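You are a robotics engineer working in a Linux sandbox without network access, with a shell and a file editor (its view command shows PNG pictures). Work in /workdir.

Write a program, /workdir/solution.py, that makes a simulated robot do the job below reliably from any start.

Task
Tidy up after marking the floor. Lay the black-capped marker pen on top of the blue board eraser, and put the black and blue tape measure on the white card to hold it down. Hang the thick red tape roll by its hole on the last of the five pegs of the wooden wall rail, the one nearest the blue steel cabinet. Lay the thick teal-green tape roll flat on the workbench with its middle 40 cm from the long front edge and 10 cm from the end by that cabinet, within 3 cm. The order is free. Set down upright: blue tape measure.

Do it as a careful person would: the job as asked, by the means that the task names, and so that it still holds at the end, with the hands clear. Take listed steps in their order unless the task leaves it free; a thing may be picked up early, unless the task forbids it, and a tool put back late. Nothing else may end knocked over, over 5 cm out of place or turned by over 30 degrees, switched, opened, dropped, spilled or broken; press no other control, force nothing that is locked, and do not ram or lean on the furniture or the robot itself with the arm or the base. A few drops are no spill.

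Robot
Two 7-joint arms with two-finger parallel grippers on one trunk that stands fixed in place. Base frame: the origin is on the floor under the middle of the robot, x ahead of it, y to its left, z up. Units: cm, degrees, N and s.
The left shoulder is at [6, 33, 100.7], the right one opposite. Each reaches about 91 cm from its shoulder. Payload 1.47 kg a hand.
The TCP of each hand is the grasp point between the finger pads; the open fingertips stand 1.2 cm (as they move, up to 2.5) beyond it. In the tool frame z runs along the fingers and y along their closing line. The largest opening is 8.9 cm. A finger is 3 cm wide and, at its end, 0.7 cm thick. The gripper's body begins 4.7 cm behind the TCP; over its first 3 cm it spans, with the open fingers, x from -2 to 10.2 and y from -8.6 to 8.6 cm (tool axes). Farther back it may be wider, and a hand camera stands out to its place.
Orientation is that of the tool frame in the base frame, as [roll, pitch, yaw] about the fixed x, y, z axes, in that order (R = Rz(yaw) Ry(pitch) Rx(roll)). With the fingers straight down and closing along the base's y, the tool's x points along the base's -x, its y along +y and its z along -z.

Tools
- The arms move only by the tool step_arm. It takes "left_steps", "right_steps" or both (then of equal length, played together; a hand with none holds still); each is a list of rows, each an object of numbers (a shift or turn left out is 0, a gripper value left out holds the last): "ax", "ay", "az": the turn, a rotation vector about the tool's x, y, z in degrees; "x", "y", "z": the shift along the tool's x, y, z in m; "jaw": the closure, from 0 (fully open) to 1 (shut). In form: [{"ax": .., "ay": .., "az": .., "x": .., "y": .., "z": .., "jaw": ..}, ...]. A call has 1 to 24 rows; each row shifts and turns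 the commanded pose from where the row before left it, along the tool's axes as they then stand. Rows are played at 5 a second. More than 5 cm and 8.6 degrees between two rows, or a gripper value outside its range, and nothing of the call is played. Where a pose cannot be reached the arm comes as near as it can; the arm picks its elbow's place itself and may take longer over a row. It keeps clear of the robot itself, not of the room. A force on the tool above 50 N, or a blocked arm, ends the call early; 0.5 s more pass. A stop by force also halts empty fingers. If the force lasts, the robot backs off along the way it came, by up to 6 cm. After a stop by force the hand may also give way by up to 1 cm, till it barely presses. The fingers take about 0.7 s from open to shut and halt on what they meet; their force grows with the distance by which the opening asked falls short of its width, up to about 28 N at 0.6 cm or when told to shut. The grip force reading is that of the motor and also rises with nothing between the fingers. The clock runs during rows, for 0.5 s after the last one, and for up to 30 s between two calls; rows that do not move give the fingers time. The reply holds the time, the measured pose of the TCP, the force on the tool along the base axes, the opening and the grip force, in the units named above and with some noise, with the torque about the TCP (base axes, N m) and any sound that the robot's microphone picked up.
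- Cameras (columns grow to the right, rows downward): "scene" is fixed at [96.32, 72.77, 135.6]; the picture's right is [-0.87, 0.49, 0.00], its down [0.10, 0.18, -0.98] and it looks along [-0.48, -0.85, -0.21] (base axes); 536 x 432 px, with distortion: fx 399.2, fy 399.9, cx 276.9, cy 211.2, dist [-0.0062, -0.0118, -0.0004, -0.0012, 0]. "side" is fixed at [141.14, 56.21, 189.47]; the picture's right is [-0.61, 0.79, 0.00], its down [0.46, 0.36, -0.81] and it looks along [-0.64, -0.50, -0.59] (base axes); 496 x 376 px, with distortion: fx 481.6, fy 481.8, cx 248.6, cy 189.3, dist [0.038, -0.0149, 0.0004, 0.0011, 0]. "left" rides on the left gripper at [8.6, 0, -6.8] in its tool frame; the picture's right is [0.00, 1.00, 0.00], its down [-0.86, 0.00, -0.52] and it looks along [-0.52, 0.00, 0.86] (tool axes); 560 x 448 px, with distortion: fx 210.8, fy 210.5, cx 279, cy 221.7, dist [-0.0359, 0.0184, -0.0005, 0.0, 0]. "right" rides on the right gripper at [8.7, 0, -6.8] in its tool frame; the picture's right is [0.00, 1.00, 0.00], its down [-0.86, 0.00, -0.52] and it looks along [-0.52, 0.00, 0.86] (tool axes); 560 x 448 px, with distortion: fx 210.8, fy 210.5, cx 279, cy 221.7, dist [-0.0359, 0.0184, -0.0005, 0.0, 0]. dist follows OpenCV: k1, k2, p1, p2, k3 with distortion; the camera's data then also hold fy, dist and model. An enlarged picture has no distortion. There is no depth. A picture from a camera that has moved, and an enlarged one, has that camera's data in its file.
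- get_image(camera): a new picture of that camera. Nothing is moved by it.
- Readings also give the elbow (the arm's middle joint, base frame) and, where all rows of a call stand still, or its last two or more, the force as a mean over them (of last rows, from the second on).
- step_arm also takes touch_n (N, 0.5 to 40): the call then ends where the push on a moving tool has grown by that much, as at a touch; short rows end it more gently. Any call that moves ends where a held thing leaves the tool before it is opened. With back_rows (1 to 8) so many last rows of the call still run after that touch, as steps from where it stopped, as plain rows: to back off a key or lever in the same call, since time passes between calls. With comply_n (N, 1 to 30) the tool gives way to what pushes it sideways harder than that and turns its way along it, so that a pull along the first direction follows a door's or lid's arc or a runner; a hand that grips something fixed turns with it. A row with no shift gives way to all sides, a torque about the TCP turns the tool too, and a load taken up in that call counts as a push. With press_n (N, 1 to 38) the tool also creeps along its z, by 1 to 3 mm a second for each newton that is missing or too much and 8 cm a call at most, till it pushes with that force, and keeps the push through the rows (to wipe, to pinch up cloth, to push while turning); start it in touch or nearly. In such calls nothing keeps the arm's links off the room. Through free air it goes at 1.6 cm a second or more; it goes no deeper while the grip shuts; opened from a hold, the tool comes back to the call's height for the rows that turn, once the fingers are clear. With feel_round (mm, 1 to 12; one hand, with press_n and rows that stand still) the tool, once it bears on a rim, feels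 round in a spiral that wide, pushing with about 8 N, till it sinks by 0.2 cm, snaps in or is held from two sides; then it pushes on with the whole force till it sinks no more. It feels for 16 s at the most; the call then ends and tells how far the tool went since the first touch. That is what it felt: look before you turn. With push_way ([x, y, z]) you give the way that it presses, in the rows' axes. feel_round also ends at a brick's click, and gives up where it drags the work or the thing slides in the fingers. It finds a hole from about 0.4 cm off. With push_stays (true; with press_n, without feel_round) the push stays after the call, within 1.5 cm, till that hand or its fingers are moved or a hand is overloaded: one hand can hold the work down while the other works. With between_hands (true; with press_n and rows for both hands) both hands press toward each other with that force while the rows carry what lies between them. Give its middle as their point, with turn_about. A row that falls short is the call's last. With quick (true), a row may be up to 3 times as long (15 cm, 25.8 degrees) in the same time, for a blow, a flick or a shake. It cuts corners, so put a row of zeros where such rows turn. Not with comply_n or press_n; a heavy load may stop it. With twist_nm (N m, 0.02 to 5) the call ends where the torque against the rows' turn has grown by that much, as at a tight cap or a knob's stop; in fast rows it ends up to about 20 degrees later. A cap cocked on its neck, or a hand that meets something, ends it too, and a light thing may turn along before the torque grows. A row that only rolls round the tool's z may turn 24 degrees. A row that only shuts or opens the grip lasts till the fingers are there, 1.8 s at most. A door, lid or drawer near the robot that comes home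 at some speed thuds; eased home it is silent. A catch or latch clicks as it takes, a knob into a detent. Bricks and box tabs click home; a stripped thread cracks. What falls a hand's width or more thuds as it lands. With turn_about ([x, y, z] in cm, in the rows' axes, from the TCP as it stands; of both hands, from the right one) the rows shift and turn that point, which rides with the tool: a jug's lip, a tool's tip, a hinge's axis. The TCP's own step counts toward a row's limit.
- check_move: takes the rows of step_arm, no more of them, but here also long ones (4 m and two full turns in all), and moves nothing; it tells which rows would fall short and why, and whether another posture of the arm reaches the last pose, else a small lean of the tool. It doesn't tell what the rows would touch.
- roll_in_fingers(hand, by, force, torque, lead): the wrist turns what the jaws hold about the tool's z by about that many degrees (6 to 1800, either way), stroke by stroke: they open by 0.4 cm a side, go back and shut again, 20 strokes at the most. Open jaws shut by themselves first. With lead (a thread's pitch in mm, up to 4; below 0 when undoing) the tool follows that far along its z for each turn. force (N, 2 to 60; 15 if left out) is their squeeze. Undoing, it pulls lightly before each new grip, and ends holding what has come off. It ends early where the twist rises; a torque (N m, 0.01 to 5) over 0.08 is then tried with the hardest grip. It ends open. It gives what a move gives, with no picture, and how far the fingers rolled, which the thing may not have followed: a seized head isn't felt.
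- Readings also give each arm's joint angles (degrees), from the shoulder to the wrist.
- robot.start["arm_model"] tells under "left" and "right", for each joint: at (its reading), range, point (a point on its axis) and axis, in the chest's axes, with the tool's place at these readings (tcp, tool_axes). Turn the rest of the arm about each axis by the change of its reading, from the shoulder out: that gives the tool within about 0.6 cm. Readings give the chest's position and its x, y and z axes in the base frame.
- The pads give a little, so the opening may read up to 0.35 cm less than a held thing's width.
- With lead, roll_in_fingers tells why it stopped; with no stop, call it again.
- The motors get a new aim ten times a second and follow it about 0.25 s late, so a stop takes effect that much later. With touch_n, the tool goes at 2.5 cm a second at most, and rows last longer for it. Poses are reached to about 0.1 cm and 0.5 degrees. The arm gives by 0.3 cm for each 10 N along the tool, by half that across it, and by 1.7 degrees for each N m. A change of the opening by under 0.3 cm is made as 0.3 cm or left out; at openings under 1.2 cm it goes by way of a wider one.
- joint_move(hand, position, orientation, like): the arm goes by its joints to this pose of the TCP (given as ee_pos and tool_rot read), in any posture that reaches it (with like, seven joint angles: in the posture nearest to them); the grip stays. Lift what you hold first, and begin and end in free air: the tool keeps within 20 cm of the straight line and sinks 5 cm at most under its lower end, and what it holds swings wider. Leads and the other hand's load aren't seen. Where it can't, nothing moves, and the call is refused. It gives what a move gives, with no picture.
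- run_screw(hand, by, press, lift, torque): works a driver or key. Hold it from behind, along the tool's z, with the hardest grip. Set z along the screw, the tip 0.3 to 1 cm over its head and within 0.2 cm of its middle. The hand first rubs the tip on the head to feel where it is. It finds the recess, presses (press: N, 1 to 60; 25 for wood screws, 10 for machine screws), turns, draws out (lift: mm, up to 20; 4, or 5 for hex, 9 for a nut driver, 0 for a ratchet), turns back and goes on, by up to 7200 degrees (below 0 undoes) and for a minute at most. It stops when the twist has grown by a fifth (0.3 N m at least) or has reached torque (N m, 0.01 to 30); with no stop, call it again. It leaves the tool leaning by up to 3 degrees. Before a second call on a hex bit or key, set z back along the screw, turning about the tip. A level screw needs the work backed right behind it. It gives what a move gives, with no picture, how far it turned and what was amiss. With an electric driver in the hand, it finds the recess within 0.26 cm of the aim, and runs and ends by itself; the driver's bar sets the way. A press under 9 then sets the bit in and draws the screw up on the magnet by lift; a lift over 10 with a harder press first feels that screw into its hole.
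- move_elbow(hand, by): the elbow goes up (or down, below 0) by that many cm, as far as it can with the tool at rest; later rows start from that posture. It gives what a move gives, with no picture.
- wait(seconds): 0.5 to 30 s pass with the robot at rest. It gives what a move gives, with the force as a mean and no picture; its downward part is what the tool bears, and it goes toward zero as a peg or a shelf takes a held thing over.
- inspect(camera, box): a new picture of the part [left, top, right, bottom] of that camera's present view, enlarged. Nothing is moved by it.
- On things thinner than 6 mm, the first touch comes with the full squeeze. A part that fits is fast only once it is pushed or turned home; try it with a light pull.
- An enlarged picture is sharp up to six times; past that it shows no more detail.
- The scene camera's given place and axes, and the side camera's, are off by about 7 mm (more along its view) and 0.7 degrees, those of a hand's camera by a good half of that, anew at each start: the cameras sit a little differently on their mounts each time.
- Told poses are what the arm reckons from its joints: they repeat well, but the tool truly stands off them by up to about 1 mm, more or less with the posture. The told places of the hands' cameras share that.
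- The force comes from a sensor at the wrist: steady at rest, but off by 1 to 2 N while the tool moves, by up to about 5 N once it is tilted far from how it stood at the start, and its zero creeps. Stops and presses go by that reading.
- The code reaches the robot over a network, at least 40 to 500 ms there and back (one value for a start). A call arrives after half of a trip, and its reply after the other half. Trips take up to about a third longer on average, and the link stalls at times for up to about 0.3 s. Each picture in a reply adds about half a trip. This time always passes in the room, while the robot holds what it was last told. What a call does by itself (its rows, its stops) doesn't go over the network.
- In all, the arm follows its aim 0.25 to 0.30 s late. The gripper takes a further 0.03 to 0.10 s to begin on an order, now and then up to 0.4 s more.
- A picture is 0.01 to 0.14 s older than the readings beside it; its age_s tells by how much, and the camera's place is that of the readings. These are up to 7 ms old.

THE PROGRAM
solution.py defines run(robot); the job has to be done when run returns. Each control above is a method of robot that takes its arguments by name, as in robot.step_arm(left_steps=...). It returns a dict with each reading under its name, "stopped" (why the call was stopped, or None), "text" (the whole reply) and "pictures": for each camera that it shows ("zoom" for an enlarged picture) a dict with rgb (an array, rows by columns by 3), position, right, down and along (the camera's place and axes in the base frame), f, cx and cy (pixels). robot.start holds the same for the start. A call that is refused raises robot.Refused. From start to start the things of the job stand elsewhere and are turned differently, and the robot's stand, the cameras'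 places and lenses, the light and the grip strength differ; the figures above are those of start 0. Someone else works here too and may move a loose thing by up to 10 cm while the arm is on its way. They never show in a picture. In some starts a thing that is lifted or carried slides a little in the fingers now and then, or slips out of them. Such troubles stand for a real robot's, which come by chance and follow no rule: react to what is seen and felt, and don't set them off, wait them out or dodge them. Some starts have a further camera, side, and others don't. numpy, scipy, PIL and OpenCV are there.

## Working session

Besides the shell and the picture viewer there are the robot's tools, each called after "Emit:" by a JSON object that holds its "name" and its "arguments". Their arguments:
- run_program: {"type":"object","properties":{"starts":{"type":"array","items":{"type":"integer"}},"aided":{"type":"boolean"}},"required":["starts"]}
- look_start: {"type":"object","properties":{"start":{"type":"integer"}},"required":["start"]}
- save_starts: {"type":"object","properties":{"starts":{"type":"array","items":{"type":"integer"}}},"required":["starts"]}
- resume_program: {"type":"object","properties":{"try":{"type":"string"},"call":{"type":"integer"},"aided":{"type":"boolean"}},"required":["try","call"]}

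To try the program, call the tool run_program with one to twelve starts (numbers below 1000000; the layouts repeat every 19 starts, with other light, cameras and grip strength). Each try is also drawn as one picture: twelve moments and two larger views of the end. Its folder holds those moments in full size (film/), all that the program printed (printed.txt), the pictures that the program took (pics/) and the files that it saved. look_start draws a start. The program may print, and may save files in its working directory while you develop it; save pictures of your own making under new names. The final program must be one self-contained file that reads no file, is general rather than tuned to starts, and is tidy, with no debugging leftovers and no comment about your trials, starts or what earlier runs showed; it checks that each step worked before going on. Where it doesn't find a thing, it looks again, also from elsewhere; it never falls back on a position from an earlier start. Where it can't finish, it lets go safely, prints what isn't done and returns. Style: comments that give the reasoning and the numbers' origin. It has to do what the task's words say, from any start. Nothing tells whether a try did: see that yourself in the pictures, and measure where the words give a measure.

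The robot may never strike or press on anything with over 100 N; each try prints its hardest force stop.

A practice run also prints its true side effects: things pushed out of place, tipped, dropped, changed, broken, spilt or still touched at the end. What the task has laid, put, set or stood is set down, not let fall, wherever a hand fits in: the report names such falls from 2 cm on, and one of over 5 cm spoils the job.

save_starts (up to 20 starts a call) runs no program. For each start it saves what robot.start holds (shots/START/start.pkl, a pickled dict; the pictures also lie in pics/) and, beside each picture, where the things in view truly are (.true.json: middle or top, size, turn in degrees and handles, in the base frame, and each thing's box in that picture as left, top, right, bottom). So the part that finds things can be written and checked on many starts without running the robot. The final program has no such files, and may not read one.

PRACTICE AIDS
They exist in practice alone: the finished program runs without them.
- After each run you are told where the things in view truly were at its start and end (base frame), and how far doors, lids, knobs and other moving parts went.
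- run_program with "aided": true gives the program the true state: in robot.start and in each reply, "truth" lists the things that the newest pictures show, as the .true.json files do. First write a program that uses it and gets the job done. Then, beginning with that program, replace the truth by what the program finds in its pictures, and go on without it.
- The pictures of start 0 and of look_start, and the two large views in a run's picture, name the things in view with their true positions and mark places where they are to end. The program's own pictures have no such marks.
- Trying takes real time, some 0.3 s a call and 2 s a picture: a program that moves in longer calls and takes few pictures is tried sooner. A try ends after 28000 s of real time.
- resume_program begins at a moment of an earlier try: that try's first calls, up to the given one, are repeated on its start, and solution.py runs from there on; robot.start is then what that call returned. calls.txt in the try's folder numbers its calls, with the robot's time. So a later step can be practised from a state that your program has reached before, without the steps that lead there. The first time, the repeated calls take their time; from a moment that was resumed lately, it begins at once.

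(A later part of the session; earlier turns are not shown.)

```bash
cd /workdir && cat parts/30_things.py parts/40_motion.py
```

```text
# ---------------------------------------------------------------------------------------------
# The things, the gripper and the room
# ---------------------------------------------------------------------------------------------

# Length, width and height of each thing as it normally lies or stands; its own axes run the same.
SIZE = {"red roll": (11.6, 11.6, 5.0), "teal roll": (11.0, 11.0, 5.0), "tape measure": (7.2, 3.2, 6.7),
        "marker": (13.5, 1.8, 1.8), "eraser": (12.2, 5.2, 3.0), "card": (12.7, 7.6, 0.2)}
HALF = {name: np.array(size) / 2 for name, size in SIZE.items()}
ROLLS = ("red roll", "teal roll")
BEARER = {"marker": "eraser", "tape measure": "card"}
HOLE = 3.8  # radius of a roll's 3 inch core
TEAL_SPOT = (40.0, 10.0)  # from the front edge and from the end, as the task gives them
TOP = 90.0  # a workbench's standard height; every set-down feels for the real surface
BENCH_DEPTH = 75
WIDEST = 8.9
FINGER = 1.5  # half a finger's width
CAMERA, CAMERA_TILT = np.array([8.65, 0, -6.8]), 31.1  # a hand camera's place and lean in the tool's frame
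HANGING = 20.0  # nothing that lies on the bench is this high above it


def ring(radius, heights, count=24):
    angle = np.linspace(0, 2 * np.pi, count, endpoint=False)
    return np.array([[radius * np.cos(a), radius * np.sin(a), z] for z in heights for a in angle])


def hull_points(name):
    """Points on a thing's outside, for keeping it clear of others."""
    half = HALF[name]
    if name in ROLLS:
        return ring(half[0], (-half[2], half[2]), 16)
    return grid(np.linspace(-1, 1, 5), (-1, 1), (-1, 1)) * half


def gap_to_thing(name, M, points):
    """About how far the points are outside the thing; negative inside."""
    local, half = (points - M[:3, 3]) @ M[:3, :3], HALF[name]
    if name in ROLLS:
        radial = norm(local[..., :2], axis=-1)
        return np.maximum(np.maximum(radial - half[0], HOLE - radial), np.abs(local[..., 2]) - half[2])
    return (np.abs(local) - half).max(-1)


def half_height(name, M):
    """From a thing's middle down to its lowest point."""
    up, half = np.abs(M[..., 2, :3]), HALF[name]
    if name in ROLLS:
        return half[0] * norm(up[..., :2], axis=-1) + half[2] * up[..., 2]
    if name == "marker":
        return half[0] * up[..., 0] + half[2]
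    return up @ half


def fingertip(opening):
    """The fingers swing on an arc: 1.2 cm beyond the TCP when open, 2.5 when nearly shut."""
    return np.interp(opening, (2.5, 4.5, 7.0, WIDEST), (2.5, 2.4, 1.9, 1.2))


def finger_points(opening):
    """Corners of both pads; they are 4.3 long and thicken from 0.7 to 1.5 just behind the tip."""
    outline = ((0, 0), (0.7, 0), (1.5, 0.9), (1.5, 2.6), (0, 2.6), (1.5, 4.3), (0, 4.3))
    return np.array([[x, side * (opening / 2 + out), fingertip(opening) - back]
                     for x in (-FINGER, 0, FINGER) for side in (-1, 1) for out, back in outline])


def body_points(opening):
    """The finger links, the palm from 4.7 behind the TCP on, and the camera on its +x side."""
    links = [[x, side * min(opening / 2 + out, 8.6), fingertip(opening) - back]
             for x in (-1.3, 1.3) for side in (-1, 1) for out, back in ((2.1, 5), (3.7, 5.8), (5.2, 6.5))]
    return np.vstack([links, grid((-2, 0, 2), (-4, -2, 0, 2, 4), (-4.7,)),
                      grid((5, 7.6, 10.2), (-2.6, 0, 2.6), (-4.7,)), grid((11.2,), (-2.6, 2.6), (-7, -11)),
                      grid((-4, 4), (-5.5, 0, 5.5), (-8, -11))])


def gripper_points(opening):
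    return np.vstack([finger_points(opening), body_points(opening)])


GRIPPER_BALLS = np.array([[0, 0, -8.0], [7.5, 0, -7.5], [0, 0, -1.0]]), np.array([6.5, 4.0, 4.0])
# The robot's camera mast with its head, behind and between the shoulders.
MAST_BALLS = (np.array([[-11, 0, z] for z in range(90, 150, 6)] + [[-11, 0, 152], [-2, 0, 152]], float),
              np.array([4.0] * 10 + [9, 8]))

# Parts of the room that the arms stay out of, as lowest and highest corner in the bench's frame:
# x from the front edge to the wall, y from the cabinet's end along the bench, z up from its top.
FAR = 500
KEEP_OUT = {
    "wall": ((71, -FAR, -FAR), (FAR, FAR, FAR)),
    "rail and pegs": ((57, -FAR, 28), (FAR, FAR, 47)),
    "bottle and first-aid box": ((54, -FAR, -FAR), (FAR, -10, FAR)),
    "tall things along the wall": ((56, 50, -FAR), (FAR, FAR, FAR)),
    "small things on the cabinet": ((15, -FAR, -FAR), (FAR, -10, 9)),
}
CLUTTER_HEIGHT = 8.0  # taken for whatever else lies on the bench


class Room:
    """What is known of the bench and of what lies on it."""

    def __init__(self):
        self.bench = None  # pose of the top's corner between the front edge and the cabinet's end
        self.things = {}
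        self.clutter = np.zeros((0, 2))  # other things' places, in the bench's frame
        self.peg = None  # pose of the peg's bend: x toward the wall, z up

    def local(self, points):
        return (points - self.bench[:3, 3]) @ self.bench[:3, :3]

    def on_bench(self, x, y, z=0.0):
        return apply(self.bench, np.stack(np.broadcast_arrays(x, y, z), -1)[..., None, :])[..., 0, :]

    def gap(self, points, skip=()):
        """Free room round each point, the bench's top aside."""
        gap = np.full(points.shape[:-1], float(FAR))
        if self.bench is None:
            return gap
        local = self.local(points)
        for name, (low, high) in KEEP_OUT.items():
            if name not in skip:
                gap = np.minimum(gap, np.maximum(low - local, local - high).max(-1))
        for name, M in self.things.items():
            if name not in skip:
                gap = np.minimum(gap, gap_to_thing(name, M, points))
        low = local[..., 2] < CLUTTER_HEIGHT + 3
        if len(self.clutter) and low.any():
            aside = cKDTree(self.clutter).query(local[low][:, :2])[0] - 1
            gap[low] = np.minimum(gap[low], np.maximum(aside, local[low][:, 2] - CLUTTER_HEIGHT))
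        return gap


# ---------------------------------------------------------------------------------------------
# Moving
# ---------------------------------------------------------------------------------------------

class Body:
    """The robot: readings, checked moves, and what each hand holds."""

    def __init__(self, robot, room):
        self.robot, self.room, self.reading = robot, room, robot.start
        self.arms = {hand: Arm(hand, robot.start) for hand in HANDS}
        self.held = {}  # hand -> (name, pose in the tool's frame, opening when it was gripped)

    def tool(self, hand):
        R = Rotation.from_euler("xyz", self.reading[hand + "_tool_rot"], degrees=True).as_matrix()
        return pose(self.reading[hand + "_ee_pos"], R)

    def joints(self, hand):
        return np.array(self.reading[hand + "_joint angles"]) * self.arms[hand].sign

    def opening(self, hand):
        return self.reading[hand + "_opening"]

    def balls(self, hand, q):
        arm = self.arms[hand]
        centres, radii = arm.balls(q)
        return (np.concatenate([centres, apply(arm.tool_at(q), GRIPPER_BALLS[0])], -2),
                np.concatenate([radii, GRIPPER_BALLS[1]]))

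    def arm_gap(self, hand, q, others=True, skip=()):
        """Free room round the arm's links in each posture: to the room and to the robot itself."""
        def apart(a, ra, b, rb):
            return (norm(a[..., :, None, :] - b[..., None, :, :], axis=-1) - ra[:, None] - rb).min((-1, -2))

        centres, radii = self.balls(hand, q)
        links, link_radii = centres[..., 1:12, :], radii[1:12]
        gap = np.minimum(self.room.gap(links, skip), links[..., 2] - TOP)
        gap = np.minimum((gap - link_radii).min(-1), apart(centres, radii, *MAST_BALLS))
        column = self.arms[hand].shoulder - np.outer([0, 8, 16], UP)
        gap = np.minimum(gap, apart(centres[..., 8:, :], radii[8:], column, np.array([8, 6.5, 6.5])))
        gap = np.minimum(gap, apart(centres[..., 10:, :], radii[10:], centres[..., 1:4, :], radii[1:4]))
        if others:
            other = HANDS[hand == "left"]
            gap = np.minimum(gap, apart(centres, radii, *self.balls(other, self.joints(other))) - 3)
        return gap

    def hand_gap(self, hand, M):
        """Free room round the gripper, and round what it holds, in each pose."""
        points = gripper_points(self.opening(hand))
        if hand in self.held:
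            name, in_hand, _ = self.held[hand]
            points = np.vstack([points, apply(in_hand, hull_points(name))])
        points = apply(M, points)
        return np.minimum(self.room.gap(points), points[..., 2] - TOP).min(-1)

    def note(self, hand, reply):
        """Keep the readings, and notice a thing that has left the fingers."""
        self.reading = reply
        if hand in self.held and self.opening(hand) < self.held[hand][2] - 0.8:
            raise Trouble(f"the {self.held.pop(hand)[0]} slipped out of the fingers")
        return reply["stopped"]

    def follow(self, hand, way, touch=None):
        """Play the poses as rows. With touch, stop at that force and tell whether it came;
        without, anything that ends the move early is a trouble."""
        steps = inv(np.concatenate([self.tool(hand)[None], way[:-1]])) @ way
        turns = Rotation.from_matrix(steps[:, :3, :3]).as_rotvec(degrees=True)
        rows = [dict(zip(("x", "y", "z", "ax", "ay", "az"), map(float, (*step[:3, 3] / 100, *swing))))
                for step, swing in zip(steps, turns)]
        guard = {} if touch is None else {"touch_n": touch}
        for first in range(0, len(rows), 24):
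            stopped = self.note(hand, self.robot.step_arm(**{hand + "_steps": rows[first:first + 24]}, **guard))
            if stopped and touch is not None:
                return True
            if stopped:
                raise Trouble(f"the {hand} arm was stopped: {stopped}")
        if norm(self.tool(hand)[:3, 3] - way[-1, :3, 3]) > 1.0 or angle_between(self.tool(hand), way[-1]) > 4:
            raise Trouble(f"the {hand} arm fell short of its pose")
        return False

    def glide(self, hand, goal, row=2.5, touch=None):
        """Go straight to the pose, in rows of that length."""
        start = self.tool(hand)
        count = int(max(norm(goal[:3, 3] - start[:3, 3]) / row, angle_between(start, goal) / 6)) + 1
        return self.follow(hand, between(start, goal, np.linspace(0, 1, count + 1)[1:]), touch)

    def set_opening(self, hand, opening):
        row = {"jaw": float(np.clip(1 - opening / WIDEST, 0, 1))}
        self.reading = self.robot.step_arm(**{hand + "_steps": [row]})

    def swing_is_free(self, hand, a, b):
        """Whether the straight way in joint space is clear. It may begin or end tighter than the
        usual margin, but must not get tighter than its ends on the way."""
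        q = np.linspace(a, b, int(np.abs(b - a).max() / 2) + 3)
        for gap, margin in ((self.arm_gap(hand, q), 1.0), (self.hand_gap(hand, self.arms[hand].tool_at(q)), 2.0)):
            if gap.min() < min(margin, gap[0] - 0.2, gap[-1] - 0.2):
                return False
        return True

    def route(self, hand, goal):
        """Postures that lead to the goal: directly, or by way of higher, drawn-in ones."""
        arm, start = self.arms[hand], self.joints(hand)

        def detours(q):
            M = arm.tool_at(q)
            inward = unit((arm.shoulder - M[:3, 3]) * [1, 1, 0])
            vias, costs = arm.posture(shifted(M, grid((4, 9, 16), (0, 7, 15)) @ [UP, inward]))
            return list(vias[np.isfinite(costs)])

        firsts, lasts = detours(start), detours(goal)
        tucked = [np.array([q[0], -10, 0, 85, 0, 105, q[6]]) for q in (start, goal)]
        ways = [[]] + [[via] for via in firsts + lasts + tucked] \
            + [list(pair) for pair in itertools.product(firsts + tucked[:1], lasts + tucked[1:])]

        def length(way):
            tcp = arm.tool_at(np.array([start, *way, goal]))[:, :3, 3]
            return norm(np.diff(tcp, axis=0), axis=1).sum() + 5 * len(way) \
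                + 0.1 * np.abs(np.diff([start, *way, goal], axis=0)).max(1).sum()

        known = {}

        def free(a, b):
            key = a.tobytes() + b.tobytes()
            if key not in known:
                known[key] = self.swing_is_free(hand, a, b)
            return known[key]

        for way in sorted(ways, key=length):
            if all(free(a, b) for a, b in itertools.pairwise([start, *way, goal])):
                return way + [goal]
        raise Trouble(f"no free way for the {hand} arm")

    def carry(self, hand, goal):
        """The straight way in joint space, in gentle rows: 12 cm and 30 degrees a second."""
        arm, start = self.arms[hand], self.joints(hand)
        way = arm.tool_at(np.linspace(start, goal, 21))
        most = max(max(norm(b[:3, 3] - a[:3, 3]) / 2.5, angle_between(a, b) / 6) for a, b in itertools.pairwise(way))
        self.follow(hand, arm.tool_at(np.linspace(start, goal, int(20 * most) + 2)[1:]))

    def swing(self, hand, goal):
        """The same way with an empty hand. It is halved where the tool strays too far from a
        straight line for joint_move, and played as rows where that is still refused."""
        arm, start = self.arms[hand], self.joints(hand)
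        tcp = arm.tool_at(np.linspace(start, goal, 15))[:, :3, 3]
        strays = norm(tcp - np.linspace(tcp[0], tcp[-1], 15), axis=1).max() > 14
        sinks = tcp[:, 2].min() < min(tcp[0, 2], tcp[-1, 2]) - 3
        if (strays or sinks) and np.abs(goal - start).max() > 20:
            self.swing(hand, (start + goal) / 2)
            self.swing(hand, goal)
            return
        M = arm.tool_at(goal)
        try:
            reply = self.robot.joint_move(
                hand=hand, position=M[:3, 3].tolist(), like=(goal * arm.sign).tolist(),
                orientation=Rotation.from_matrix(M[:3, :3]).as_euler("xyz", degrees=True).tolist())
        except self.robot.Refused:
            self.carry(hand, goal)
            return
        if self.note(hand, reply):
            raise Trouble(f"the {hand} arm was stopped: {reply['stopped']}")

    def travel(self, hand, goal):
        """Go through free air to a posture, with the other arm out of the way."""
        self.park(HANDS[hand == "left"])
        for q in self.route(hand, goal):
            (self.carry if hand in self.held else self.swing)(hand, q)

    def park(self, hand):
        """Draw the arm in, high up, and turn it away from the other one."""
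        outward, now = (1 if hand == "left" else -1), self.joints(hand)
        choices = np.array([[outward * away, -35, 0, 105, 0, 110, now[6]] for away in (50, 35, 20, 0)])
        gaps = np.minimum(self.arm_gap(hand, choices, others=False),
                          self.hand_gap(hand, self.arms[hand].tool_at(choices)))
        goal = choices[np.minimum(gaps, 3).argmax()]
        if norm(self.arms[hand].tool_at(goal)[:3, 3] - self.tool(hand)[:3, 3]) > 3:
            for q in self.route(hand, goal):
                self.swing(hand, q)
```

```bash
cd /workdir && cat parts/50_plan.py
```

```text
# ---------------------------------------------------------------------------------------------
# Choosing grips, goals and viewpoints
# ---------------------------------------------------------------------------------------------

class Grips:
    """Ways to hold a thing: tool poses in the thing's frame, with the width between the pads, the
    opening to come in with, and a cost for being less sure than the best one."""

    def __init__(self, name):
        half, rows = HALF[name], []
        if name in ROLLS:
            # A roll is wider than the jaws, so its wall is pinched. The flat inner pad bears on
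            # the round core with its two edges.
            inner = np.sqrt(HOLE ** 2 - FINGER ** 2)
            wall = pose([0, (inner + half[0]) / 2, half[2] - 1.0], DOWN)
            for flip, tilt, around in grid((0, 180), (0, -12, 12, -24, 24, -35, 35), SPINS):
                rows.append((pose(R=Rz(around)) @ wall @ pose(R=Rz(flip) @ Ry(tilt)),
                             half[0] - inner, 5.0, (tilt / 14) ** 2))
        elif name == "marker":
            # The tips end just above the bench, so that they reach well below the barrel's middle.
            for flip, tilt, opening, along in grid((0, 180), (0, -10, 10, -20, 20), (5.0, 3.4), (0, -2, 2, -4, 4)):
                lowest = fingertip(2) * np.cos(np.radians(tilt)) + FINGER * abs(np.sin(np.radians(tilt)))
                rows.append((pose([along, 0, lowest + 0.25 - half[2]], DOWN @ Rz(flip) @ Ry(tilt)),
                             1.8, opening, (tilt / 8) ** 2 + 0.7 * abs(along) + 1.5 * (opening < 5)))
        else:
            # Across its faces by choice; end to end where those cannot be reached.
            for around, tilt in grid((0, 90, 180, 270), (0, -15, 15, -25, 25, -35, 35, -45, 45, -55, 55)):
                endwise = around % 180 > 0
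                rows.append((pose(R=DOWN @ Rz(around) @ Ry(tilt)) @ pose([0, 0, -0.8]),
                             7.2 if endwise else 3.2, WIDEST if endwise else 6.5, (tilt / 35) ** 2 + 3 * endwise))
            # Fallen on its side, it needs a grip that clears the bench before and after a quarter turn.
            for around, tilt in grid((90, 270), (-58, -32, 32, 58)):
                R = DOWN @ Rz(around) @ Ry(tilt)
                rows.append((pose([0, -1.1 * np.sign(R[1, 2]), 0.5], R), 7.2, WIDEST, 7.0))
        self.tool, self.width, self.opening, self.cost = map(np.array, zip(*rows))


SPINS = np.arange(0.0, 360, 15)
GRIPS = {name: Grips(name) for name in ("red roll", "tape measure", "teal roll", "marker")}
HOVER = 8.0  # over a grip: the hand camera's axis crosses the tool's about there
LIFT = 5.0  # things are carried low, so that one that slips does not fall far


def hover_over(arm, M, height=HOVER):
    """Above the pose, and a little nearer the shoulder where the arm is nearly stretched."""
    out = (M[..., :3, 3] - arm.shoulder) * [1, 1, 0]
    inward = np.interp(norm(out, axis=-1, keepdims=True), (62, 68), (0, 0.3)) * height
    return shifted(M, height * UP - inward * unit(out))


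class Planner:
    def __init__(self, body):
        self.body, self.room = body, body.room

    def reach_cost(self, hand, *ways, skip=()):
        """Cost of passing straight through these poses (each an array of choices) in one posture."""
        arm = self.body.arms[hand]
        q, cost = arm.posture(np.stack(ways))
        cost = cost.max(0)
        live = np.isfinite(cost)
        q = q[:, live]
        flips = np.abs(q - q[0]).max((0, 2)) > 90
        tight = self.body.arm_gap(hand, q, others=False, skip=skip).min(0) < 0
        cost[live] += np.where(flips | tight, np.inf, 0)
        return cost

    def low_cost(self, hand, M, opening, skip):
        """Cost of tool poses down among the things: for tightness there and on the way up, and for reach."""
        body = apply(M, body_points(opening))
        points = np.concatenate([apply(M, finger_points(opening)), body], -2)
        gap = np.minimum(*[self.room.gap(points + rise * UP, (*skip, "card")).min(-1) for rise in (0, 2.5)])
        gap = np.minimum(gap, body[..., 2].min(-1) - TOP)
        live = (gap > 0.3) & (points[..., 2].min(-1) > TOP + 0.15)
        cost = np.where(live, np.maximum(0, 2.2 - gap) ** 2, np.inf)
        if live.any():
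            cost[live] += self.reach_cost(hand, M[live], hover_over(self.body.arms[hand], M[live]))
        return cost

    def grip_costs(self, hand, name, at):
        grips = GRIPS[name]
        cost = grips.cost.copy()
        for opening in np.unique(grips.opening):
            same = grips.opening == opening
            cost[same] += self.low_cost(hand, at @ grips.tool[same], opening, (name,))
        return cost

    def goals(self, name):
        """Poses that the thing may end in, and what each costs."""
        room, rest = self.room, HALF[name][2] * UP
        if name == "red roll":
            # With the upper face to the room, wholly behind the peg's bend. It may be held a
            # little askew, since the peg is near the end of the arm's reach.
            spin, yaw, pitch = grid(SPINS, (0, -8, 8, -16, 16, -24, 24), (0, -8)).T
            R = Rz(yaw) @ Ry(pitch) @ Ry(-90) @ Rz(spin)
            return room.peg @ pose([HALF[name][2] + 1.2, 0, 0], R), (yaw / 12) ** 2 + (pitch / 6) ** 2
        if name == "teal roll":  # half the task's tolerance may be spent on a crowded spot
            spin, dx, dy = grid(SPINS, (0, -1.2, 1.2), (0, -1.2, 1.2)).T
            goals = pose(room.on_bench(TEAL_SPOT[0] + dx, TEAL_SPOT[1] + dy) + rest, Rz(spin))
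            cost = 4 * np.hypot(dx, dy)
        elif name == "marker":  # along the eraser, so that all of it is borne
            goals, cost = room.things["eraser"] @ pose(rest + HALF["eraser"][2] * UP, Rz([0, 180])), 0
        else:
            goals = room.things["card"] @ pose(rest + HALF["card"][2] * UP, Rz(SPINS))
            cost = 0.4 * np.sin(np.radians(SPINS)) ** 2
        gap = room.gap(apply(goals, hull_points(name)), (name, BEARER.get(name))).min(-1)
        return goals, cost + np.where(gap > 0.4, 0, np.inf)

    def hanging_way(self, goal, grip):
        """Tool poses well away from the peg, just before it, round it, and resting on it."""
        toward_grip, out = unit(goal[..., :3, :2] @ grip[:2, 3]), -self.room.peg[:3, 0]
        # The inner finger narrows the hole on its side, and the peg's tip stands up. The last
        # bit of the way in is made while sinking, when the tip is past the finger's link.
        inside = shifted(goal @ grip, 0.8 * toward_grip + 0.6 * UP + 1.2 * out)
        return (shifted(inside, 18 * out), shifted(inside, 9.5 * out), inside,
                shifted(goal @ grip, -(HOLE - 0.4) * UP))

    def put_costs(self, hand, name, grip, width, goals, cost):
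        """Cost of bringing the thing, held so, to each of these goals."""
        if goals[0, 2, 3] > TOP + HANGING:
            # A finger in the top of the hole would lie between the roll and the peg.
            high = unit(goals[:, :3, :2] @ grip[:2, 3])[:, 2] > 0.1
            reach = self.reach_cost(hand, *self.hanging_way(goals, grip), skip=("rail and pegs",))
            return cost + np.where(high, np.inf, reach)
        return cost + self.low_cost(hand, goals @ grip, min(width + 2, WIDEST), (name, BEARER.get(name)))

    def choose(self, name, at, goals, hands=HANDS):
        """The cheapest (cost, hand, grip's index) that takes the thing from there to one of the goals."""
        grips, best = GRIPS[name], (np.inf, None, None)
        for hand in hands:
            cost, to_put = self.grip_costs(hand, name, at), {}
            for i in np.argsort(cost):
                if cost[i] >= best[0]:
                    break
                # Grips that differ only by a turn about a roll's axis have the same goals.
                kind = i // len(SPINS) if name in ROLLS else i
                if kind not in to_put:
                    to_put[kind] = self.put_costs(hand, name, grips.tool[i], grips.width[i], *goals).min()
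                best = min(best, (cost[i] + to_put[kind], hand, i), key=lambda choice: choice[0])
        return best

    def free_spots(self, name, near):
        """Places on the bench with room for the thing and the fingers, the best first."""
        spots = self.room.on_bench(*grid(range(10, 50, 4), range(10, 60, 4)).T)
        around = spots[:, None] + ring(HALF[name][0] / 2, (0.1,), 6), spots[:, None] + ring(HALF[name][0], (0.1,))
        gap = self.room.gap(np.concatenate(around, 1), (name,)).min(-1)
        gap = np.minimum(gap, norm(spots - self.room.on_bench(*TEAL_SPOT), axis=1) - 6 - HALF[name][0])
        reach = np.mean([norm(spots - arm.shoulder, axis=1) for arm in self.body.arms.values()], axis=0)
        cost = 0.2 * norm(spots - near, axis=1) + np.abs(reach - 50) * 0.3 - 2 * np.minimum(gap, 5)
        return [spots[i] for i in np.argsort(cost) if gap[i] > 1.0]

    def stopover(self, name):
        """A pose to set the thing down in, as it lies now, from which one grip does the rest."""
        at, goals = self.room.things[name], self.goals(name)
        for spot in self.free_spots(name, at[:3, 3])[:24:4]:
            spins = SPINS if name in ROLLS else SPINS[::2]
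            there = pose(spot + half_height(name, at) * UP, Rz(spins) @ at[:3, :3])
            cost = np.array([self.choose(name, M, goals)[0] for M in there[:1 if name in ROLLS else None]]) + 0 * spins
            if np.isfinite(self.choose(name, at, (there, cost))[0]):
                return there, cost
        raise Trouble(f"no grip reaches the {name} and its goal")

    def viewpoint(self, target, sights, cost, distance, avoid=()):
        """The hand and posture that see the target along one of these lines of sight (rotations
        whose z is the line), preferring camera places away from those to avoid."""
        # The gripper fills the picture's lower part, so the target is put above the middle.
        spin, raised, stretch = grid(SPINS, (8, 18), (1, 0.85, 1.15)).T
        R = sights[:, None] @ Rz(spin) @ Ry(CAMERA_TILT + raised)
        eyes = target - distance * stretch[:, None] * sights[:, None, :, 2]
        M = pose(eyes - R @ CAMERA, R).reshape(-1, 4, 4)
        cost = cost[:, None] + 0.7 * (raised < 18) + 5 * np.abs(stretch - 1)
        cost = (cost + sum(6 * np.exp(-norm(eyes - eye, axis=-1) ** 2 / 150) for eye in avoid)).ravel()
        best = (np.inf, None, None)
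        for hand in (hand for hand in HANDS if hand not in self.body.held):
            q, strain = self.body.arms[hand].posture(M)
            live = np.isfinite(strain)
            if live.any():
                q, total = q[live], (cost + strain)[live]
                total += np.abs(q - self.body.joints(hand)).max(1) / 100
                total[(self.body.arm_gap(hand, q, others=False) < 2) | (self.body.hand_gap(hand, M[live]) < 4)] = np.inf
                best = min(best, (total.min(), hand, q[total.argmin()]), key=lambda choice: choice[0])
        if best[1] is None:
            raise Trouble("no arm reaches a viewpoint")
        return best[1:]
```

```bash
cd /workdir && cat parts/60_view.py parts/70_eyes.py
```

```text
# ---------------------------------------------------------------------------------------------
# How the things look, and what one picture says about a pose
# ---------------------------------------------------------------------------------------------

BRACKET_ROW = 355  # from here down the picture may show the camera's own bracket
GOOD_FIT = 0.45
BALL = unit(grid(*[(-1, 0, 1)] * 3))


def ramp(x, zero, one):
    return np.clip((x - zero) / (one - zero), 0, 1)


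def prism(outline, low, high, count=2500):
    """Random points on a convex prism along z, each with its share of the surface as a vector."""
    rng = np.random.default_rng(0)
    edges = np.roll(outline, -1, 0) - outline
    lengths, fans = norm(edges, axis=1), (outline[:, 0] * edges[:, 1] - outline[:, 1] * edges[:, 0]) / 2
    areas = np.concatenate([lengths * (high - low), fans, fans])
    face = np.searchsorted(np.cumsum(areas), (np.arange(count) + 0.5) / count * areas.sum())
    kind, i = np.divmod(face, len(outline))
    a, b = rng.random((2, count))
    side = (kind == 0)[:, None]
    rim = outline[i] + a[:, None] * edges[i]
    points = np.where(side, np.c_[rim, low + b * (high - low)], np.c_[rim * np.sqrt(b)[:, None], np.where(kind == 1, low, high)])
    normals = np.where(side, unit(np.c_[edges[i, 1], -edges[i, 0], 0 * a]), np.outer(2 * kind - 3, UP))
    order = rng.permutation(count)
    return points[order], normals[order] * areas.sum() / count


class Looks:
    """A thing's surface, as points with the colours that they may show, and the ways it can lie."""

    def __init__(self, name):
        a, b, c = HALF[name]
        self.rests, self.spins = [np.eye(3)], SPINS[:12]  # most look alike after half a turn
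        if name in ROLLS:
            points, facets = prism(ring(a, (0,), 48)[:, :2], -c, c)
            tape = norm(points[:, :2], axis=1) > HOLE + 0.2  # the brown core tells nothing
            points, facets = points[tape], facets[tape]
            self.palettes, paint = [(name.split()[0],)], 0 * points[:, 0]
            self.rests.append(Ry(90))
        elif name == "marker":  # a black cap, a white barrel and a short black tail
            points, facets = (part @ Ry(90).T for part in prism(ring(b, (0,), 16)[:, :2], -a, a))
            self.palettes, paint = [("dark",), ("white",)], (points[:, 0] < 1.4) & (points[:, 0] > 0.5 - a)
            self.spins = SPINS
        elif name == "tape measure":  # square below, round above; a label or the clip on each blue disc
            profile = np.vstack([ring(1, (0,))[:13, :2] * [a, c], [-a, -c], [a, -c]])
            points, facets = (part @ Rx(90).T for part in prism(profile, -b, b))
            disc = norm(points[:, ::2], axis=1) < 2.8
            button = (points[:, 2] > 1.6) & (np.abs(points[:, 1]) < 0.9) & (np.abs(points[:, 0]) > 0.8)
            self.palettes, paint = [("dark",), ("dark", "blue"), ("dark", "blue", "white")], button + 2 * (disc & ~button)
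            self.rests.append(Rx(90))
        else:
            points, facets = prism(np.array([[a, b], [-a, b], [-a, -b], [a, -b]]), -c, c)
            self.palettes = [("white",)] if name == "card" else [("blue",), ("blue", "dark")]  # felt below
            paint = (points[:, 2] < 0.2) & (name == "eraser")
        self.points, self.facets, self.paint = points, facets, paint.astype(int)
        self.colours = set().union(*self.palettes)


LOOKS = {name: Looks(name) for name in ("red roll", "teal roll", "card", "eraser", "tape measure", "marker")}


class View:
    """A hand camera's picture, sorted into the colours that matter."""

    def __init__(self, picture):
        self.eye = np.array(picture["position"])
        self.axes = np.array([picture["right"], picture["down"], picture["along"]])
        self.focal = np.array([picture["f"], picture.get("fy", picture["f"])])
        self.middle = np.array([picture["cx"], picture["cy"]])
        self.bend = picture.get("dist", (0, 0))[:2]
        self.size = np.array(picture["rgb"].shape[1::-1])
        self.blind = np.zeros(picture["rgb"].shape[:2], bool)
        self.seen = set()

        # Hues are told by channel ratios and brightness by the wood's, so exposure drops out.
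        r, g, b = cv2.split(cv2.GaussianBlur(picture["rgb"].astype(np.float32), (0, 0), 0.8) + 8)
        redder, bluer, peak = np.log(r / g), np.log(b / g), np.maximum(np.maximum(r, g), b)
        woody = (redder > 0.05) & (redder < 0.4) & (bluer < -0.25)
        level = np.percentile(g[woody], 60) if woody.mean() > 0.02 else np.median(g)
        self.warmth = (r - b) / (peak + 0.5 * level)  # wood 0.35, in deep shadow 0.2; grey under 0.12
        red, blue = ramp(redder, 0.45, 0.7), ramp(bluer, 0.1, 0.28)
        teal = ramp(redder, -0.05, -0.4) * ramp(bluer, 0.0, -0.15)
        grey = ramp(self.warmth, 0.19, 0.11) * (1 - blue) * (1 - teal)
        light = ramp(peak / level, 0.55, 0.9)
        yellow = ramp(bluer + 1.1 * redder, -0.33, -0.45)
        dark = np.maximum(grey * (1 - light), ramp(peak / level, 0.45, 0.3) * (1 - blue) * (1 - teal))
        self.brightness = peak
        self.colour = {"red": red, "teal": teal, "blue": blue, "white": grey * light, "dark": dark,
                       "wood": ramp(self.warmth, 0.14, 0.22) * (1 - red) * (1 - yellow)}

    def project(self, points):
        """Pixels of points (..., 3); what is behind or far beside the camera lands outside the picture."""
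        local = (points - self.eye) @ self.axes.T
        flat = local[..., :2] / np.maximum(local[..., 2:], 1e-3)
        r2 = np.minimum(flat[..., :1] ** 2 + flat[..., 1:] ** 2, 4)
        pixels = self.middle + self.focal * flat * (1 + r2 * (self.bend[0] + r2 * self.bend[1]))
        return np.where(local[..., 2:] > 0.5, pixels, -9)

    def read(self, images, points, layer=0):
        """Values of an image, or of those layers of several, at the points; 0 outside the picture."""
        pixels = self.project(points)
        inside = (pixels > 0).all(-1) & (pixels < self.size - 1).all(-1)
        u, v = np.moveaxis((pixels * inside[..., None] + 0.5).astype(int), -1, 0)
        return images.reshape(-1, *self.blind.shape)[layer, v, u] * inside

    def outline(self, points, grow=0):
        """Mask of the points' convex hull in the picture, grown by some pixels."""
        mask = np.zeros(self.blind.shape, np.uint8)
        points = points[(points - self.eye) @ self.axes[2] > 1]
        if len(points) > 2:
            hull = cv2.convexHull(self.project(points).clip(-9000, 9000).round().astype(np.int32))
            cv2.fillConvexPoly(mask, hull, 1)
            cv2.polylines(mask, [hull], True, 1, max(1, 2 * grow))
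        return mask > 0

    def rays(self):
        v, u = np.indices(self.blind.shape)
        flat = (np.dstack([u, v]) - self.middle) / self.focal
        r2 = (flat ** 2).sum(-1, keepdims=True)
        return unit(np.dstack([flat / (1 + r2 * (self.bend[0] + r2 * self.bend[1])), np.ones(u.shape)]) @ self.axes)


class Evidence:
    """What a view says for (+1) or against (-1) a thing's colours at each pixel; 0 where it cannot tell."""

    def __init__(self, view, name, hiders, off_bench):
        self.view, self.name, self.looks = view, name, LOOKS[name]
        unsure = {colour: off_bench & (name not in ROLLS) for colour in self.looks.colours}
        hidden = view.blind.copy()
        for other, mask in hiders.items():
            hidden |= mask
            for colour in self.looks.colours & LOOKS[other].colours:
                unsure[colour] = unsure[colour] | mask
        layers = []
        for palette in (*self.looks.palettes, self.looks.colours):
            match = np.minimum(sum(view.colour[c] for c in palette), 1)
            sure = np.minimum(sum(view.colour[c] * ~(unsure[c] | view.blind) for c in palette), 1)
            layers.append(cv2.GaussianBlur(sure - (1 - match) * ~hidden, (0, 0), 1.2))
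        self.layers = np.array(layers)
        self.own = np.maximum(self.layers[-1], 0)

    def weigh(self, M, count=None, grow=0.0):
        """Surface points of poses (..., 4, 4), and the part of the picture that each stands for."""
        scale = 1 + grow / HALF[self.name]
        points, facets = self.looks.points[:count] * scale, self.looks.facets[:count] * scale.prod() / scale
        eye = ((self.view.eye - M[..., :3, 3])[..., None, :] @ M[..., :3, :3])
        sight = eye - points
        area = np.maximum((sight * facets).sum(-1), 0) / (sight * sight).sum(-1) ** 1.5
        return apply(M, points), area

    def score(self, M, count=None):
        points, area = self.weigh(M, count)
        return (area * self.view.read(self.layers, points, self.looks.paint[:count])).sum(-1)

    def judge(self, M, count=None):
        """The share of the outline that the picture shows, and the fit there: 1 at best, less where
        the colours are wrong or go on beyond the outline, as within something larger."""
        points, area = self.weigh(M, count)
        votes = area * self.view.read(self.layers, points, self.looks.paint[:count])
        shown, whole = np.abs(votes).sum(-1), area.sum(-1)
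        wider, wider_area = self.weigh(M, count, 1.2)
        beyond = (wider_area * self.view.read(self.own, wider)).sum(-1) - (area * self.view.read(self.own, points)).sum(-1)
        beyond = np.maximum(beyond, 0) / (wider_area.sum(-1) - whole)
        return shown / whole, votes.sum(-1) / (shown + 1e-9) - 1.5 * beyond

    def refine(self, M, moves, step=0.8):
        """Climb to the best pose; moves(M, steps) gives its neighbours, a step being about a cm."""
        steps = grid(*[(0, -1, 1)] * 3)
        for _ in range(25):
            tried = moves(M, step * steps)
            best = self.score(tried, 800 if step > 0.3 else None).argmax()
            M, step = tried[best], step if best else step / 2
            if step < 0.07:
                break
        return M


# ---------------------------------------------------------------------------------------------
# Finding the bench, the things and the peg
# ---------------------------------------------------------------------------------------------

CELLS = np.mgrid[0:BENCH_DEPTH, 0:110].astype(float) + 0.5  # the bench's near part, in square cm


class Mount:
    """Where a hand camera really sits. Its told place is off by up to a centimetre, which shows in
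    where the open pads appear: they are dark, whatever is behind them from picture to picture."""

    def __init__(self):
        self.brightness, self.shift = 0, np.zeros(3)

    def learn(self, view, tool):
        self.brightness = self.brightness + view.brightness
        # One pad's outline as the camera sees it: up the outer side, over the tip, down the inner side.
        inner, tip = WIDEST / 2, 1.1
        corners = np.array([[FINGER, inner + 0.95, tip - 3.2], [FINGER, inner + 0.75, tip], [FINGER, inner, tip],
                            [-FINGER, inner, tip], [-FINGER, inner, tip - 3.2]])
        points = np.concatenate([np.linspace(a, b, 10)[1:-1] for a, b in itertools.pairwise(corners)])
        along = np.repeat(np.diff(corners, axis=0), 8, axis=0)

        def contrast(shifts, side):
            here, on = (view.project(apply(tool, p * [1, side, 1] - shifts[:, None])) for p in (points, points + along / 50))
            out = 1.5 * unit(on - here)[..., ::-1] * [-side, side]
            outside, inside = (ndimage.map_coordinates(self.brightness, (here + step).T[::-1], order=1) for step in (out, -out))
            return (outside - inside).sum(0)

        self.shift = np.zeros(3)
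        for step in (0.2, 0.04):
            shifts = self.shift + step * grid(*[range(-7, 8)] * 3)
            self.shift = shifts[(contrast(shifts, 1) + contrast(shifts, -1)).argmax()]


class Eyes:
    """Takes pictures and keeps the room up to date with them."""

    def __init__(self, body):
        self.body, self.room = body, body.room
        self.mounts = {hand: Mount() for hand in HANDS}
        self.rims, self.cabinet = np.zeros((0, 5)), np.zeros((0, 3))
        self.doubt = {}  # of each thing's pose: the range it was seen from, over the share shown
        self.bare, self.covered = np.zeros((2, *CELLS.shape[1:]), bool)

    def picture(self, hand):
        """A view from the camera's true place, with the robot's own parts blanked out."""
        view = View(self.body.robot.get_image(camera=hand)["pictures"][hand])
        tool, opening = self.body.tool(hand), self.body.opening(hand)
        if opening > WIDEST - 0.15:
            self.mounts[hand].learn(view, tool)
        view.eye += tool[:3, :3] @ self.mounts[hand].shift
        view.blind[BRACKET_ROW:] = True
        pads, links = finger_points(opening), body_points(opening)[:12]
        for side in (-1, 1):
            pad = pads[pads[:, 1] * side > 0]
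            roots = np.vstack([pad[pad[:, 2] < pad[:, 2].min() + 0.1], links[links[:, 1] * side > 0], [2, 2 * side, -4.7]])
            view.blind |= view.outline(apply(tool, pad), 2) | view.outline(apply(tool, roots), 6)
        for arm in HANDS:
            centres, radii = self.body.balls(arm, self.body.joints(arm))
            for centre, radius in zip(centres[:8 if arm == hand else None], radii):
                view.blind |= view.outline(centre + radius * BALL)
        return view

    def look(self, hand):
        view = self.picture(hand)
        if view.eye[2] > TOP + 30 and view.axes[2, 2] < -0.6:
            self.note_rims(view)
            self.find_bench()
        if self.room.bench is not None:
            self.find_things(view, hand)
        return view

    def note_rims(self, view):
        """Lay the picture flat on the top's plane, and keep where the wood ends and where it is blue."""
        cell = 0.4
        x, y = np.mgrid[-10:140:cell, -80:130:cell]
        plane = np.dstack([x, y, TOP + 0 * x])
        known = ndimage.binary_erosion(view.read(~view.blind, plane), iterations=3)
        wood, blue = (view.read(view.colour[colour] * ~view.blind, plane) for colour in ("wood", "blue"))
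        self.cabinet = np.vstack([self.cabinet, np.dstack([x, y, blue])[::8, ::8][known[::8, ::8]]])
        labels, count = ndimage.label(ndimage.binary_opening(wood > 0.5, iterations=2))
        if count:
            top = ndimage.binary_fill_holes(labels == np.bincount(labels.ravel())[1:].argmax() + 1)
            rim = top & ~ndimage.binary_erosion(top) & known
            inward = unit(np.dstack(np.gradient(ndimage.gaussian_filter(top * 1.0, 3)))[rim])
            sight = view.eye - plane[rim]
            # Seen from outside, the top's wooden side shows too and makes it look larger.
            weight = np.where((sight[:, :2] * inward).sum(1) > 0, 1, 0.2) * (50 / norm(sight, axis=1)) ** 2
            self.rims = np.vstack([self.rims, np.c_[plane[rim][:, :2] - 0.4 * cell * inward, inward, weight]])

    def find_bench(self):
        """The corner is where two straight rims meet, with the blue cabinet beyond the second."""
        def longest_rim(way):
            facing = self.rims[self.rims[:, 2:4] @ way > 0.9]
            facing = facing[np.argsort(facing[:, :2] @ way)]
            across = facing[:, :2] @ way
            ends = np.searchsorted(across, across + 1.5)
            first = (ends - np.arange(len(ends))).argmax() if len(ends) else None
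            return facing if first is None else facing[first:ends[first]]

        def misses(guess):
            R = Rz(guess[2])[:2, :2]
            return np.concatenate([(rim[:, :2] - guess[:2]) @ way * rim[:, 4] for rim, way in zip(rims, R.T)])

        most = 0
        for yaw in np.arange(-100, 100, 0.5):
            R = Rz(yaw)[:2, :2]
            front, end = longest_rim(R[:, 0]), longest_rim(R[:, 1])
            if min(len(front), len(end)) > 40 and len(front) * len(end) > most:
                corner = R @ [np.mean(front[:, :2] @ R[:, 0]), np.mean(end[:, :2] @ R[:, 1])]
                x, y = ((self.cabinet[:, :2] - corner) @ R).T
                beyond = self.cabinet[(x > 35) & (x < BENCH_DEPTH) & (y < -5) & (y > -30), 2]
                if len(beyond) > 8 and beyond.mean() > 0.4:
                    most, rims, guess = len(front) * len(end), (front, end), [*corner, yaw]
        if most:
            x, y, yaw = least_squares(misses, guess, loss="soft_l1", f_scale=0.3).x
            self.room.bench = pose([x, y, TOP], Rz(yaw))

    def find_things(self, view, hand):
        room, held = self.room, self.body.held.get(hand, (None,))[0]
        # Off the bench the floor, the cabinet and the robot have the same colours as the things.
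        rays = view.rays()
        hits = room.local(view.eye + rays * ((TOP - view.eye[2]) / np.minimum(rays[..., 2:], -1e-3)))
        off_bench = (hits[..., 0] < 0.5) | (hits[..., 0] > BENCH_DEPTH - 1) | (hits[..., 1] < 0.5) | (hits[..., 1] > 200)
        outlines = {}

        def trace(name, M):
            outlines[name] = view.outline(apply(M, LOOKS[name].points[:400] * (1 + 0.3 / HALF[name])), 2)

        def evidence(name):
            hiders = {other: mask for other, mask in outlines.items()
                      if other == held != name or other not in (name, "card", BEARER.get(name))}
            return Evidence(view, name, hiders, off_bench)

        if held in ROLLS:
            self.refit_held(hand, evidence(held))
        if held:
            trace(held, self.body.tool(hand) @ self.body.held[hand][1])
        for name, M in room.things.items():
            trace(name, M)
        for name in (name for name in LOOKS if name != held):
            self.update(name, evidence(name))
            outlines.pop(name, None)
            if name in room.things:
                trace(name, room.things[name])
        self.map_clutter(view, outlines.values())

    def update(self, name, evidence):
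        """Confirm or correct the thing's pose, search for it if it is not there, or forget it."""
        things, view, old = self.room.things, evidence.view, self.room.things.get(name)
        found = None
        if old is not None:
            shown, fit = evidence.judge(old)
            if shown < 0.25:
                return
            found = self.settle(evidence, [old], 0.25)
        if found is None:
            found = self.settle(evidence, self.candidates(evidence), 0.4)
        if found is None:
            if old is not None and fit < -0.1:
                del things[name]
            return
        view.seen.add(name)
        shown = evidence.judge(found)[0]
        doubt = norm(found[:3, 3] - view.eye) / shown
        if old is None or doubt < 1.3 * self.doubt.get(name, FAR) or norm(found[:3, 3] - old[:3, 3]) > 1.5:
            things[name], self.doubt[name] = found, doubt

    def settle(self, evidence, guesses, least_shown):
        """The best of the guesses once refined, if the picture bears it out."""
        def slide(M, steps):
            spin = steps[:, 2] * 10 * (evidence.name not in ROLLS or abs(M[2, 2]) < 0.9)
            return pose(M[:3, 3] + steps * [1, 1, 0], Rz(spin) @ M[:3, :3])

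        def swing(M, steps):
            return shifted(M, steps)

        best, best_fit = None, GOOD_FIT
        for guess in guesses:
            M = evidence.refine(guess, swing if guess[2, 3] > TOP + HANGING else slide)
            shown, fit = evidence.judge(M)
            if shown > least_shown and fit > best_fit:
                best, best_fit = M, fit
        return best

    def candidates(self, evidence):
        """The few most promising poses, from a coarse sweep over the bench and the thing's bearer."""
        name, looks, room = evidence.name, evidence.looks, self.room
        spots = room.on_bench(*grid(np.arange(0.5, BENCH_DEPTH - 2, 1.0), np.arange(0.5, 90, 1.0)).T)
        if name == "marker" and "eraser" in room.things:
            spots[gap_to_thing("eraser", room.things["eraser"], spots + UP) < 0, 2] += SIZE["eraser"][2]
        guesses = []
        for rest in looks.rests:
            flat_roll = name in ROLLS and rest[2, 2] > 0.9
            middles = spots + half_height(name, pose(R=rest)) * UP
            probes = middles[:, None] + (ring(HOLE + 1, (2,), 6) @ rest.T if name in ROLLS else np.zeros((1, 3)))
            middles = middles[evidence.view.read(evidence.own, probes).max(-1) > 0.3]
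            guesses.append(pose(middles[:, None], Rz(looks.spins[:1 if flat_roll else None]) @ rest).reshape(-1, 4, 4))
        guesses = np.concatenate(guesses)
        for count, keep in ((60, 1500), (300, 200)):
            if len(guesses):
                shown, fit = np.concatenate([evidence.judge(part, count) for part in np.array_split(guesses, len(guesses) // 3000 + 1)], 1)
                merit = fit * np.minimum(shown, 0.7)
                guesses = guesses[[i for i in np.argsort(-merit)[:keep] if merit[i] > 0.05]]
        chosen = []
        for M in guesses:
            if len(chosen) < 5 and all(norm(M[:3, 3] - other[:3, 3]) > 2.5 or angle_between(M, other) > 40 for other in chosen):
                chosen.append(M)
        return chosen

    def refit_held(self, hand, evidence):
        """Between flat pads a thing can only slide along them and turn about their closing line."""
        name, in_hand, opening = self.body.held[hand]
        tool = self.body.tool(hand)

        def creep(M, steps):
            return tool @ pose(steps * [1, 0, 1], Ry(8 * steps[:, 1])) @ inv(tool) @ M

        M = evidence.refine(tool @ in_hand, creep, 0.4)
        if evidence.judge(M)[1] > GOOD_FIT:
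            self.body.held[hand] = (name, inv(tool) @ M, opening)

    def map_clutter(self, view, outlines):
        """Whatever has only ever been seen to cover the wood, and is none of the job's things."""
        cells = self.room.on_bench(*CELLS)
        clear = ~view.blind
        for mask in outlines:
            clear &= ~mask
        wood = view.read(view.colour["wood"], cells)
        clear = view.read(clear, cells)
        self.bare |= clear & (wood > 0.6)
        self.covered |= clear & (wood < 0.3)
        for name, M in self.room.things.items():
            self.covered &= gap_to_thing(name, M, cells + (M[2, 3] - TOP) * UP) > 2
        self.room.clutter = CELLS[:, ndimage.binary_opening(self.covered & ~self.bare, np.ones((3, 3)))].T

    def find_peg(self, views):
        """The peg nearest the rail's end: a grey rod with an upturned tip, seen against the wood."""
```

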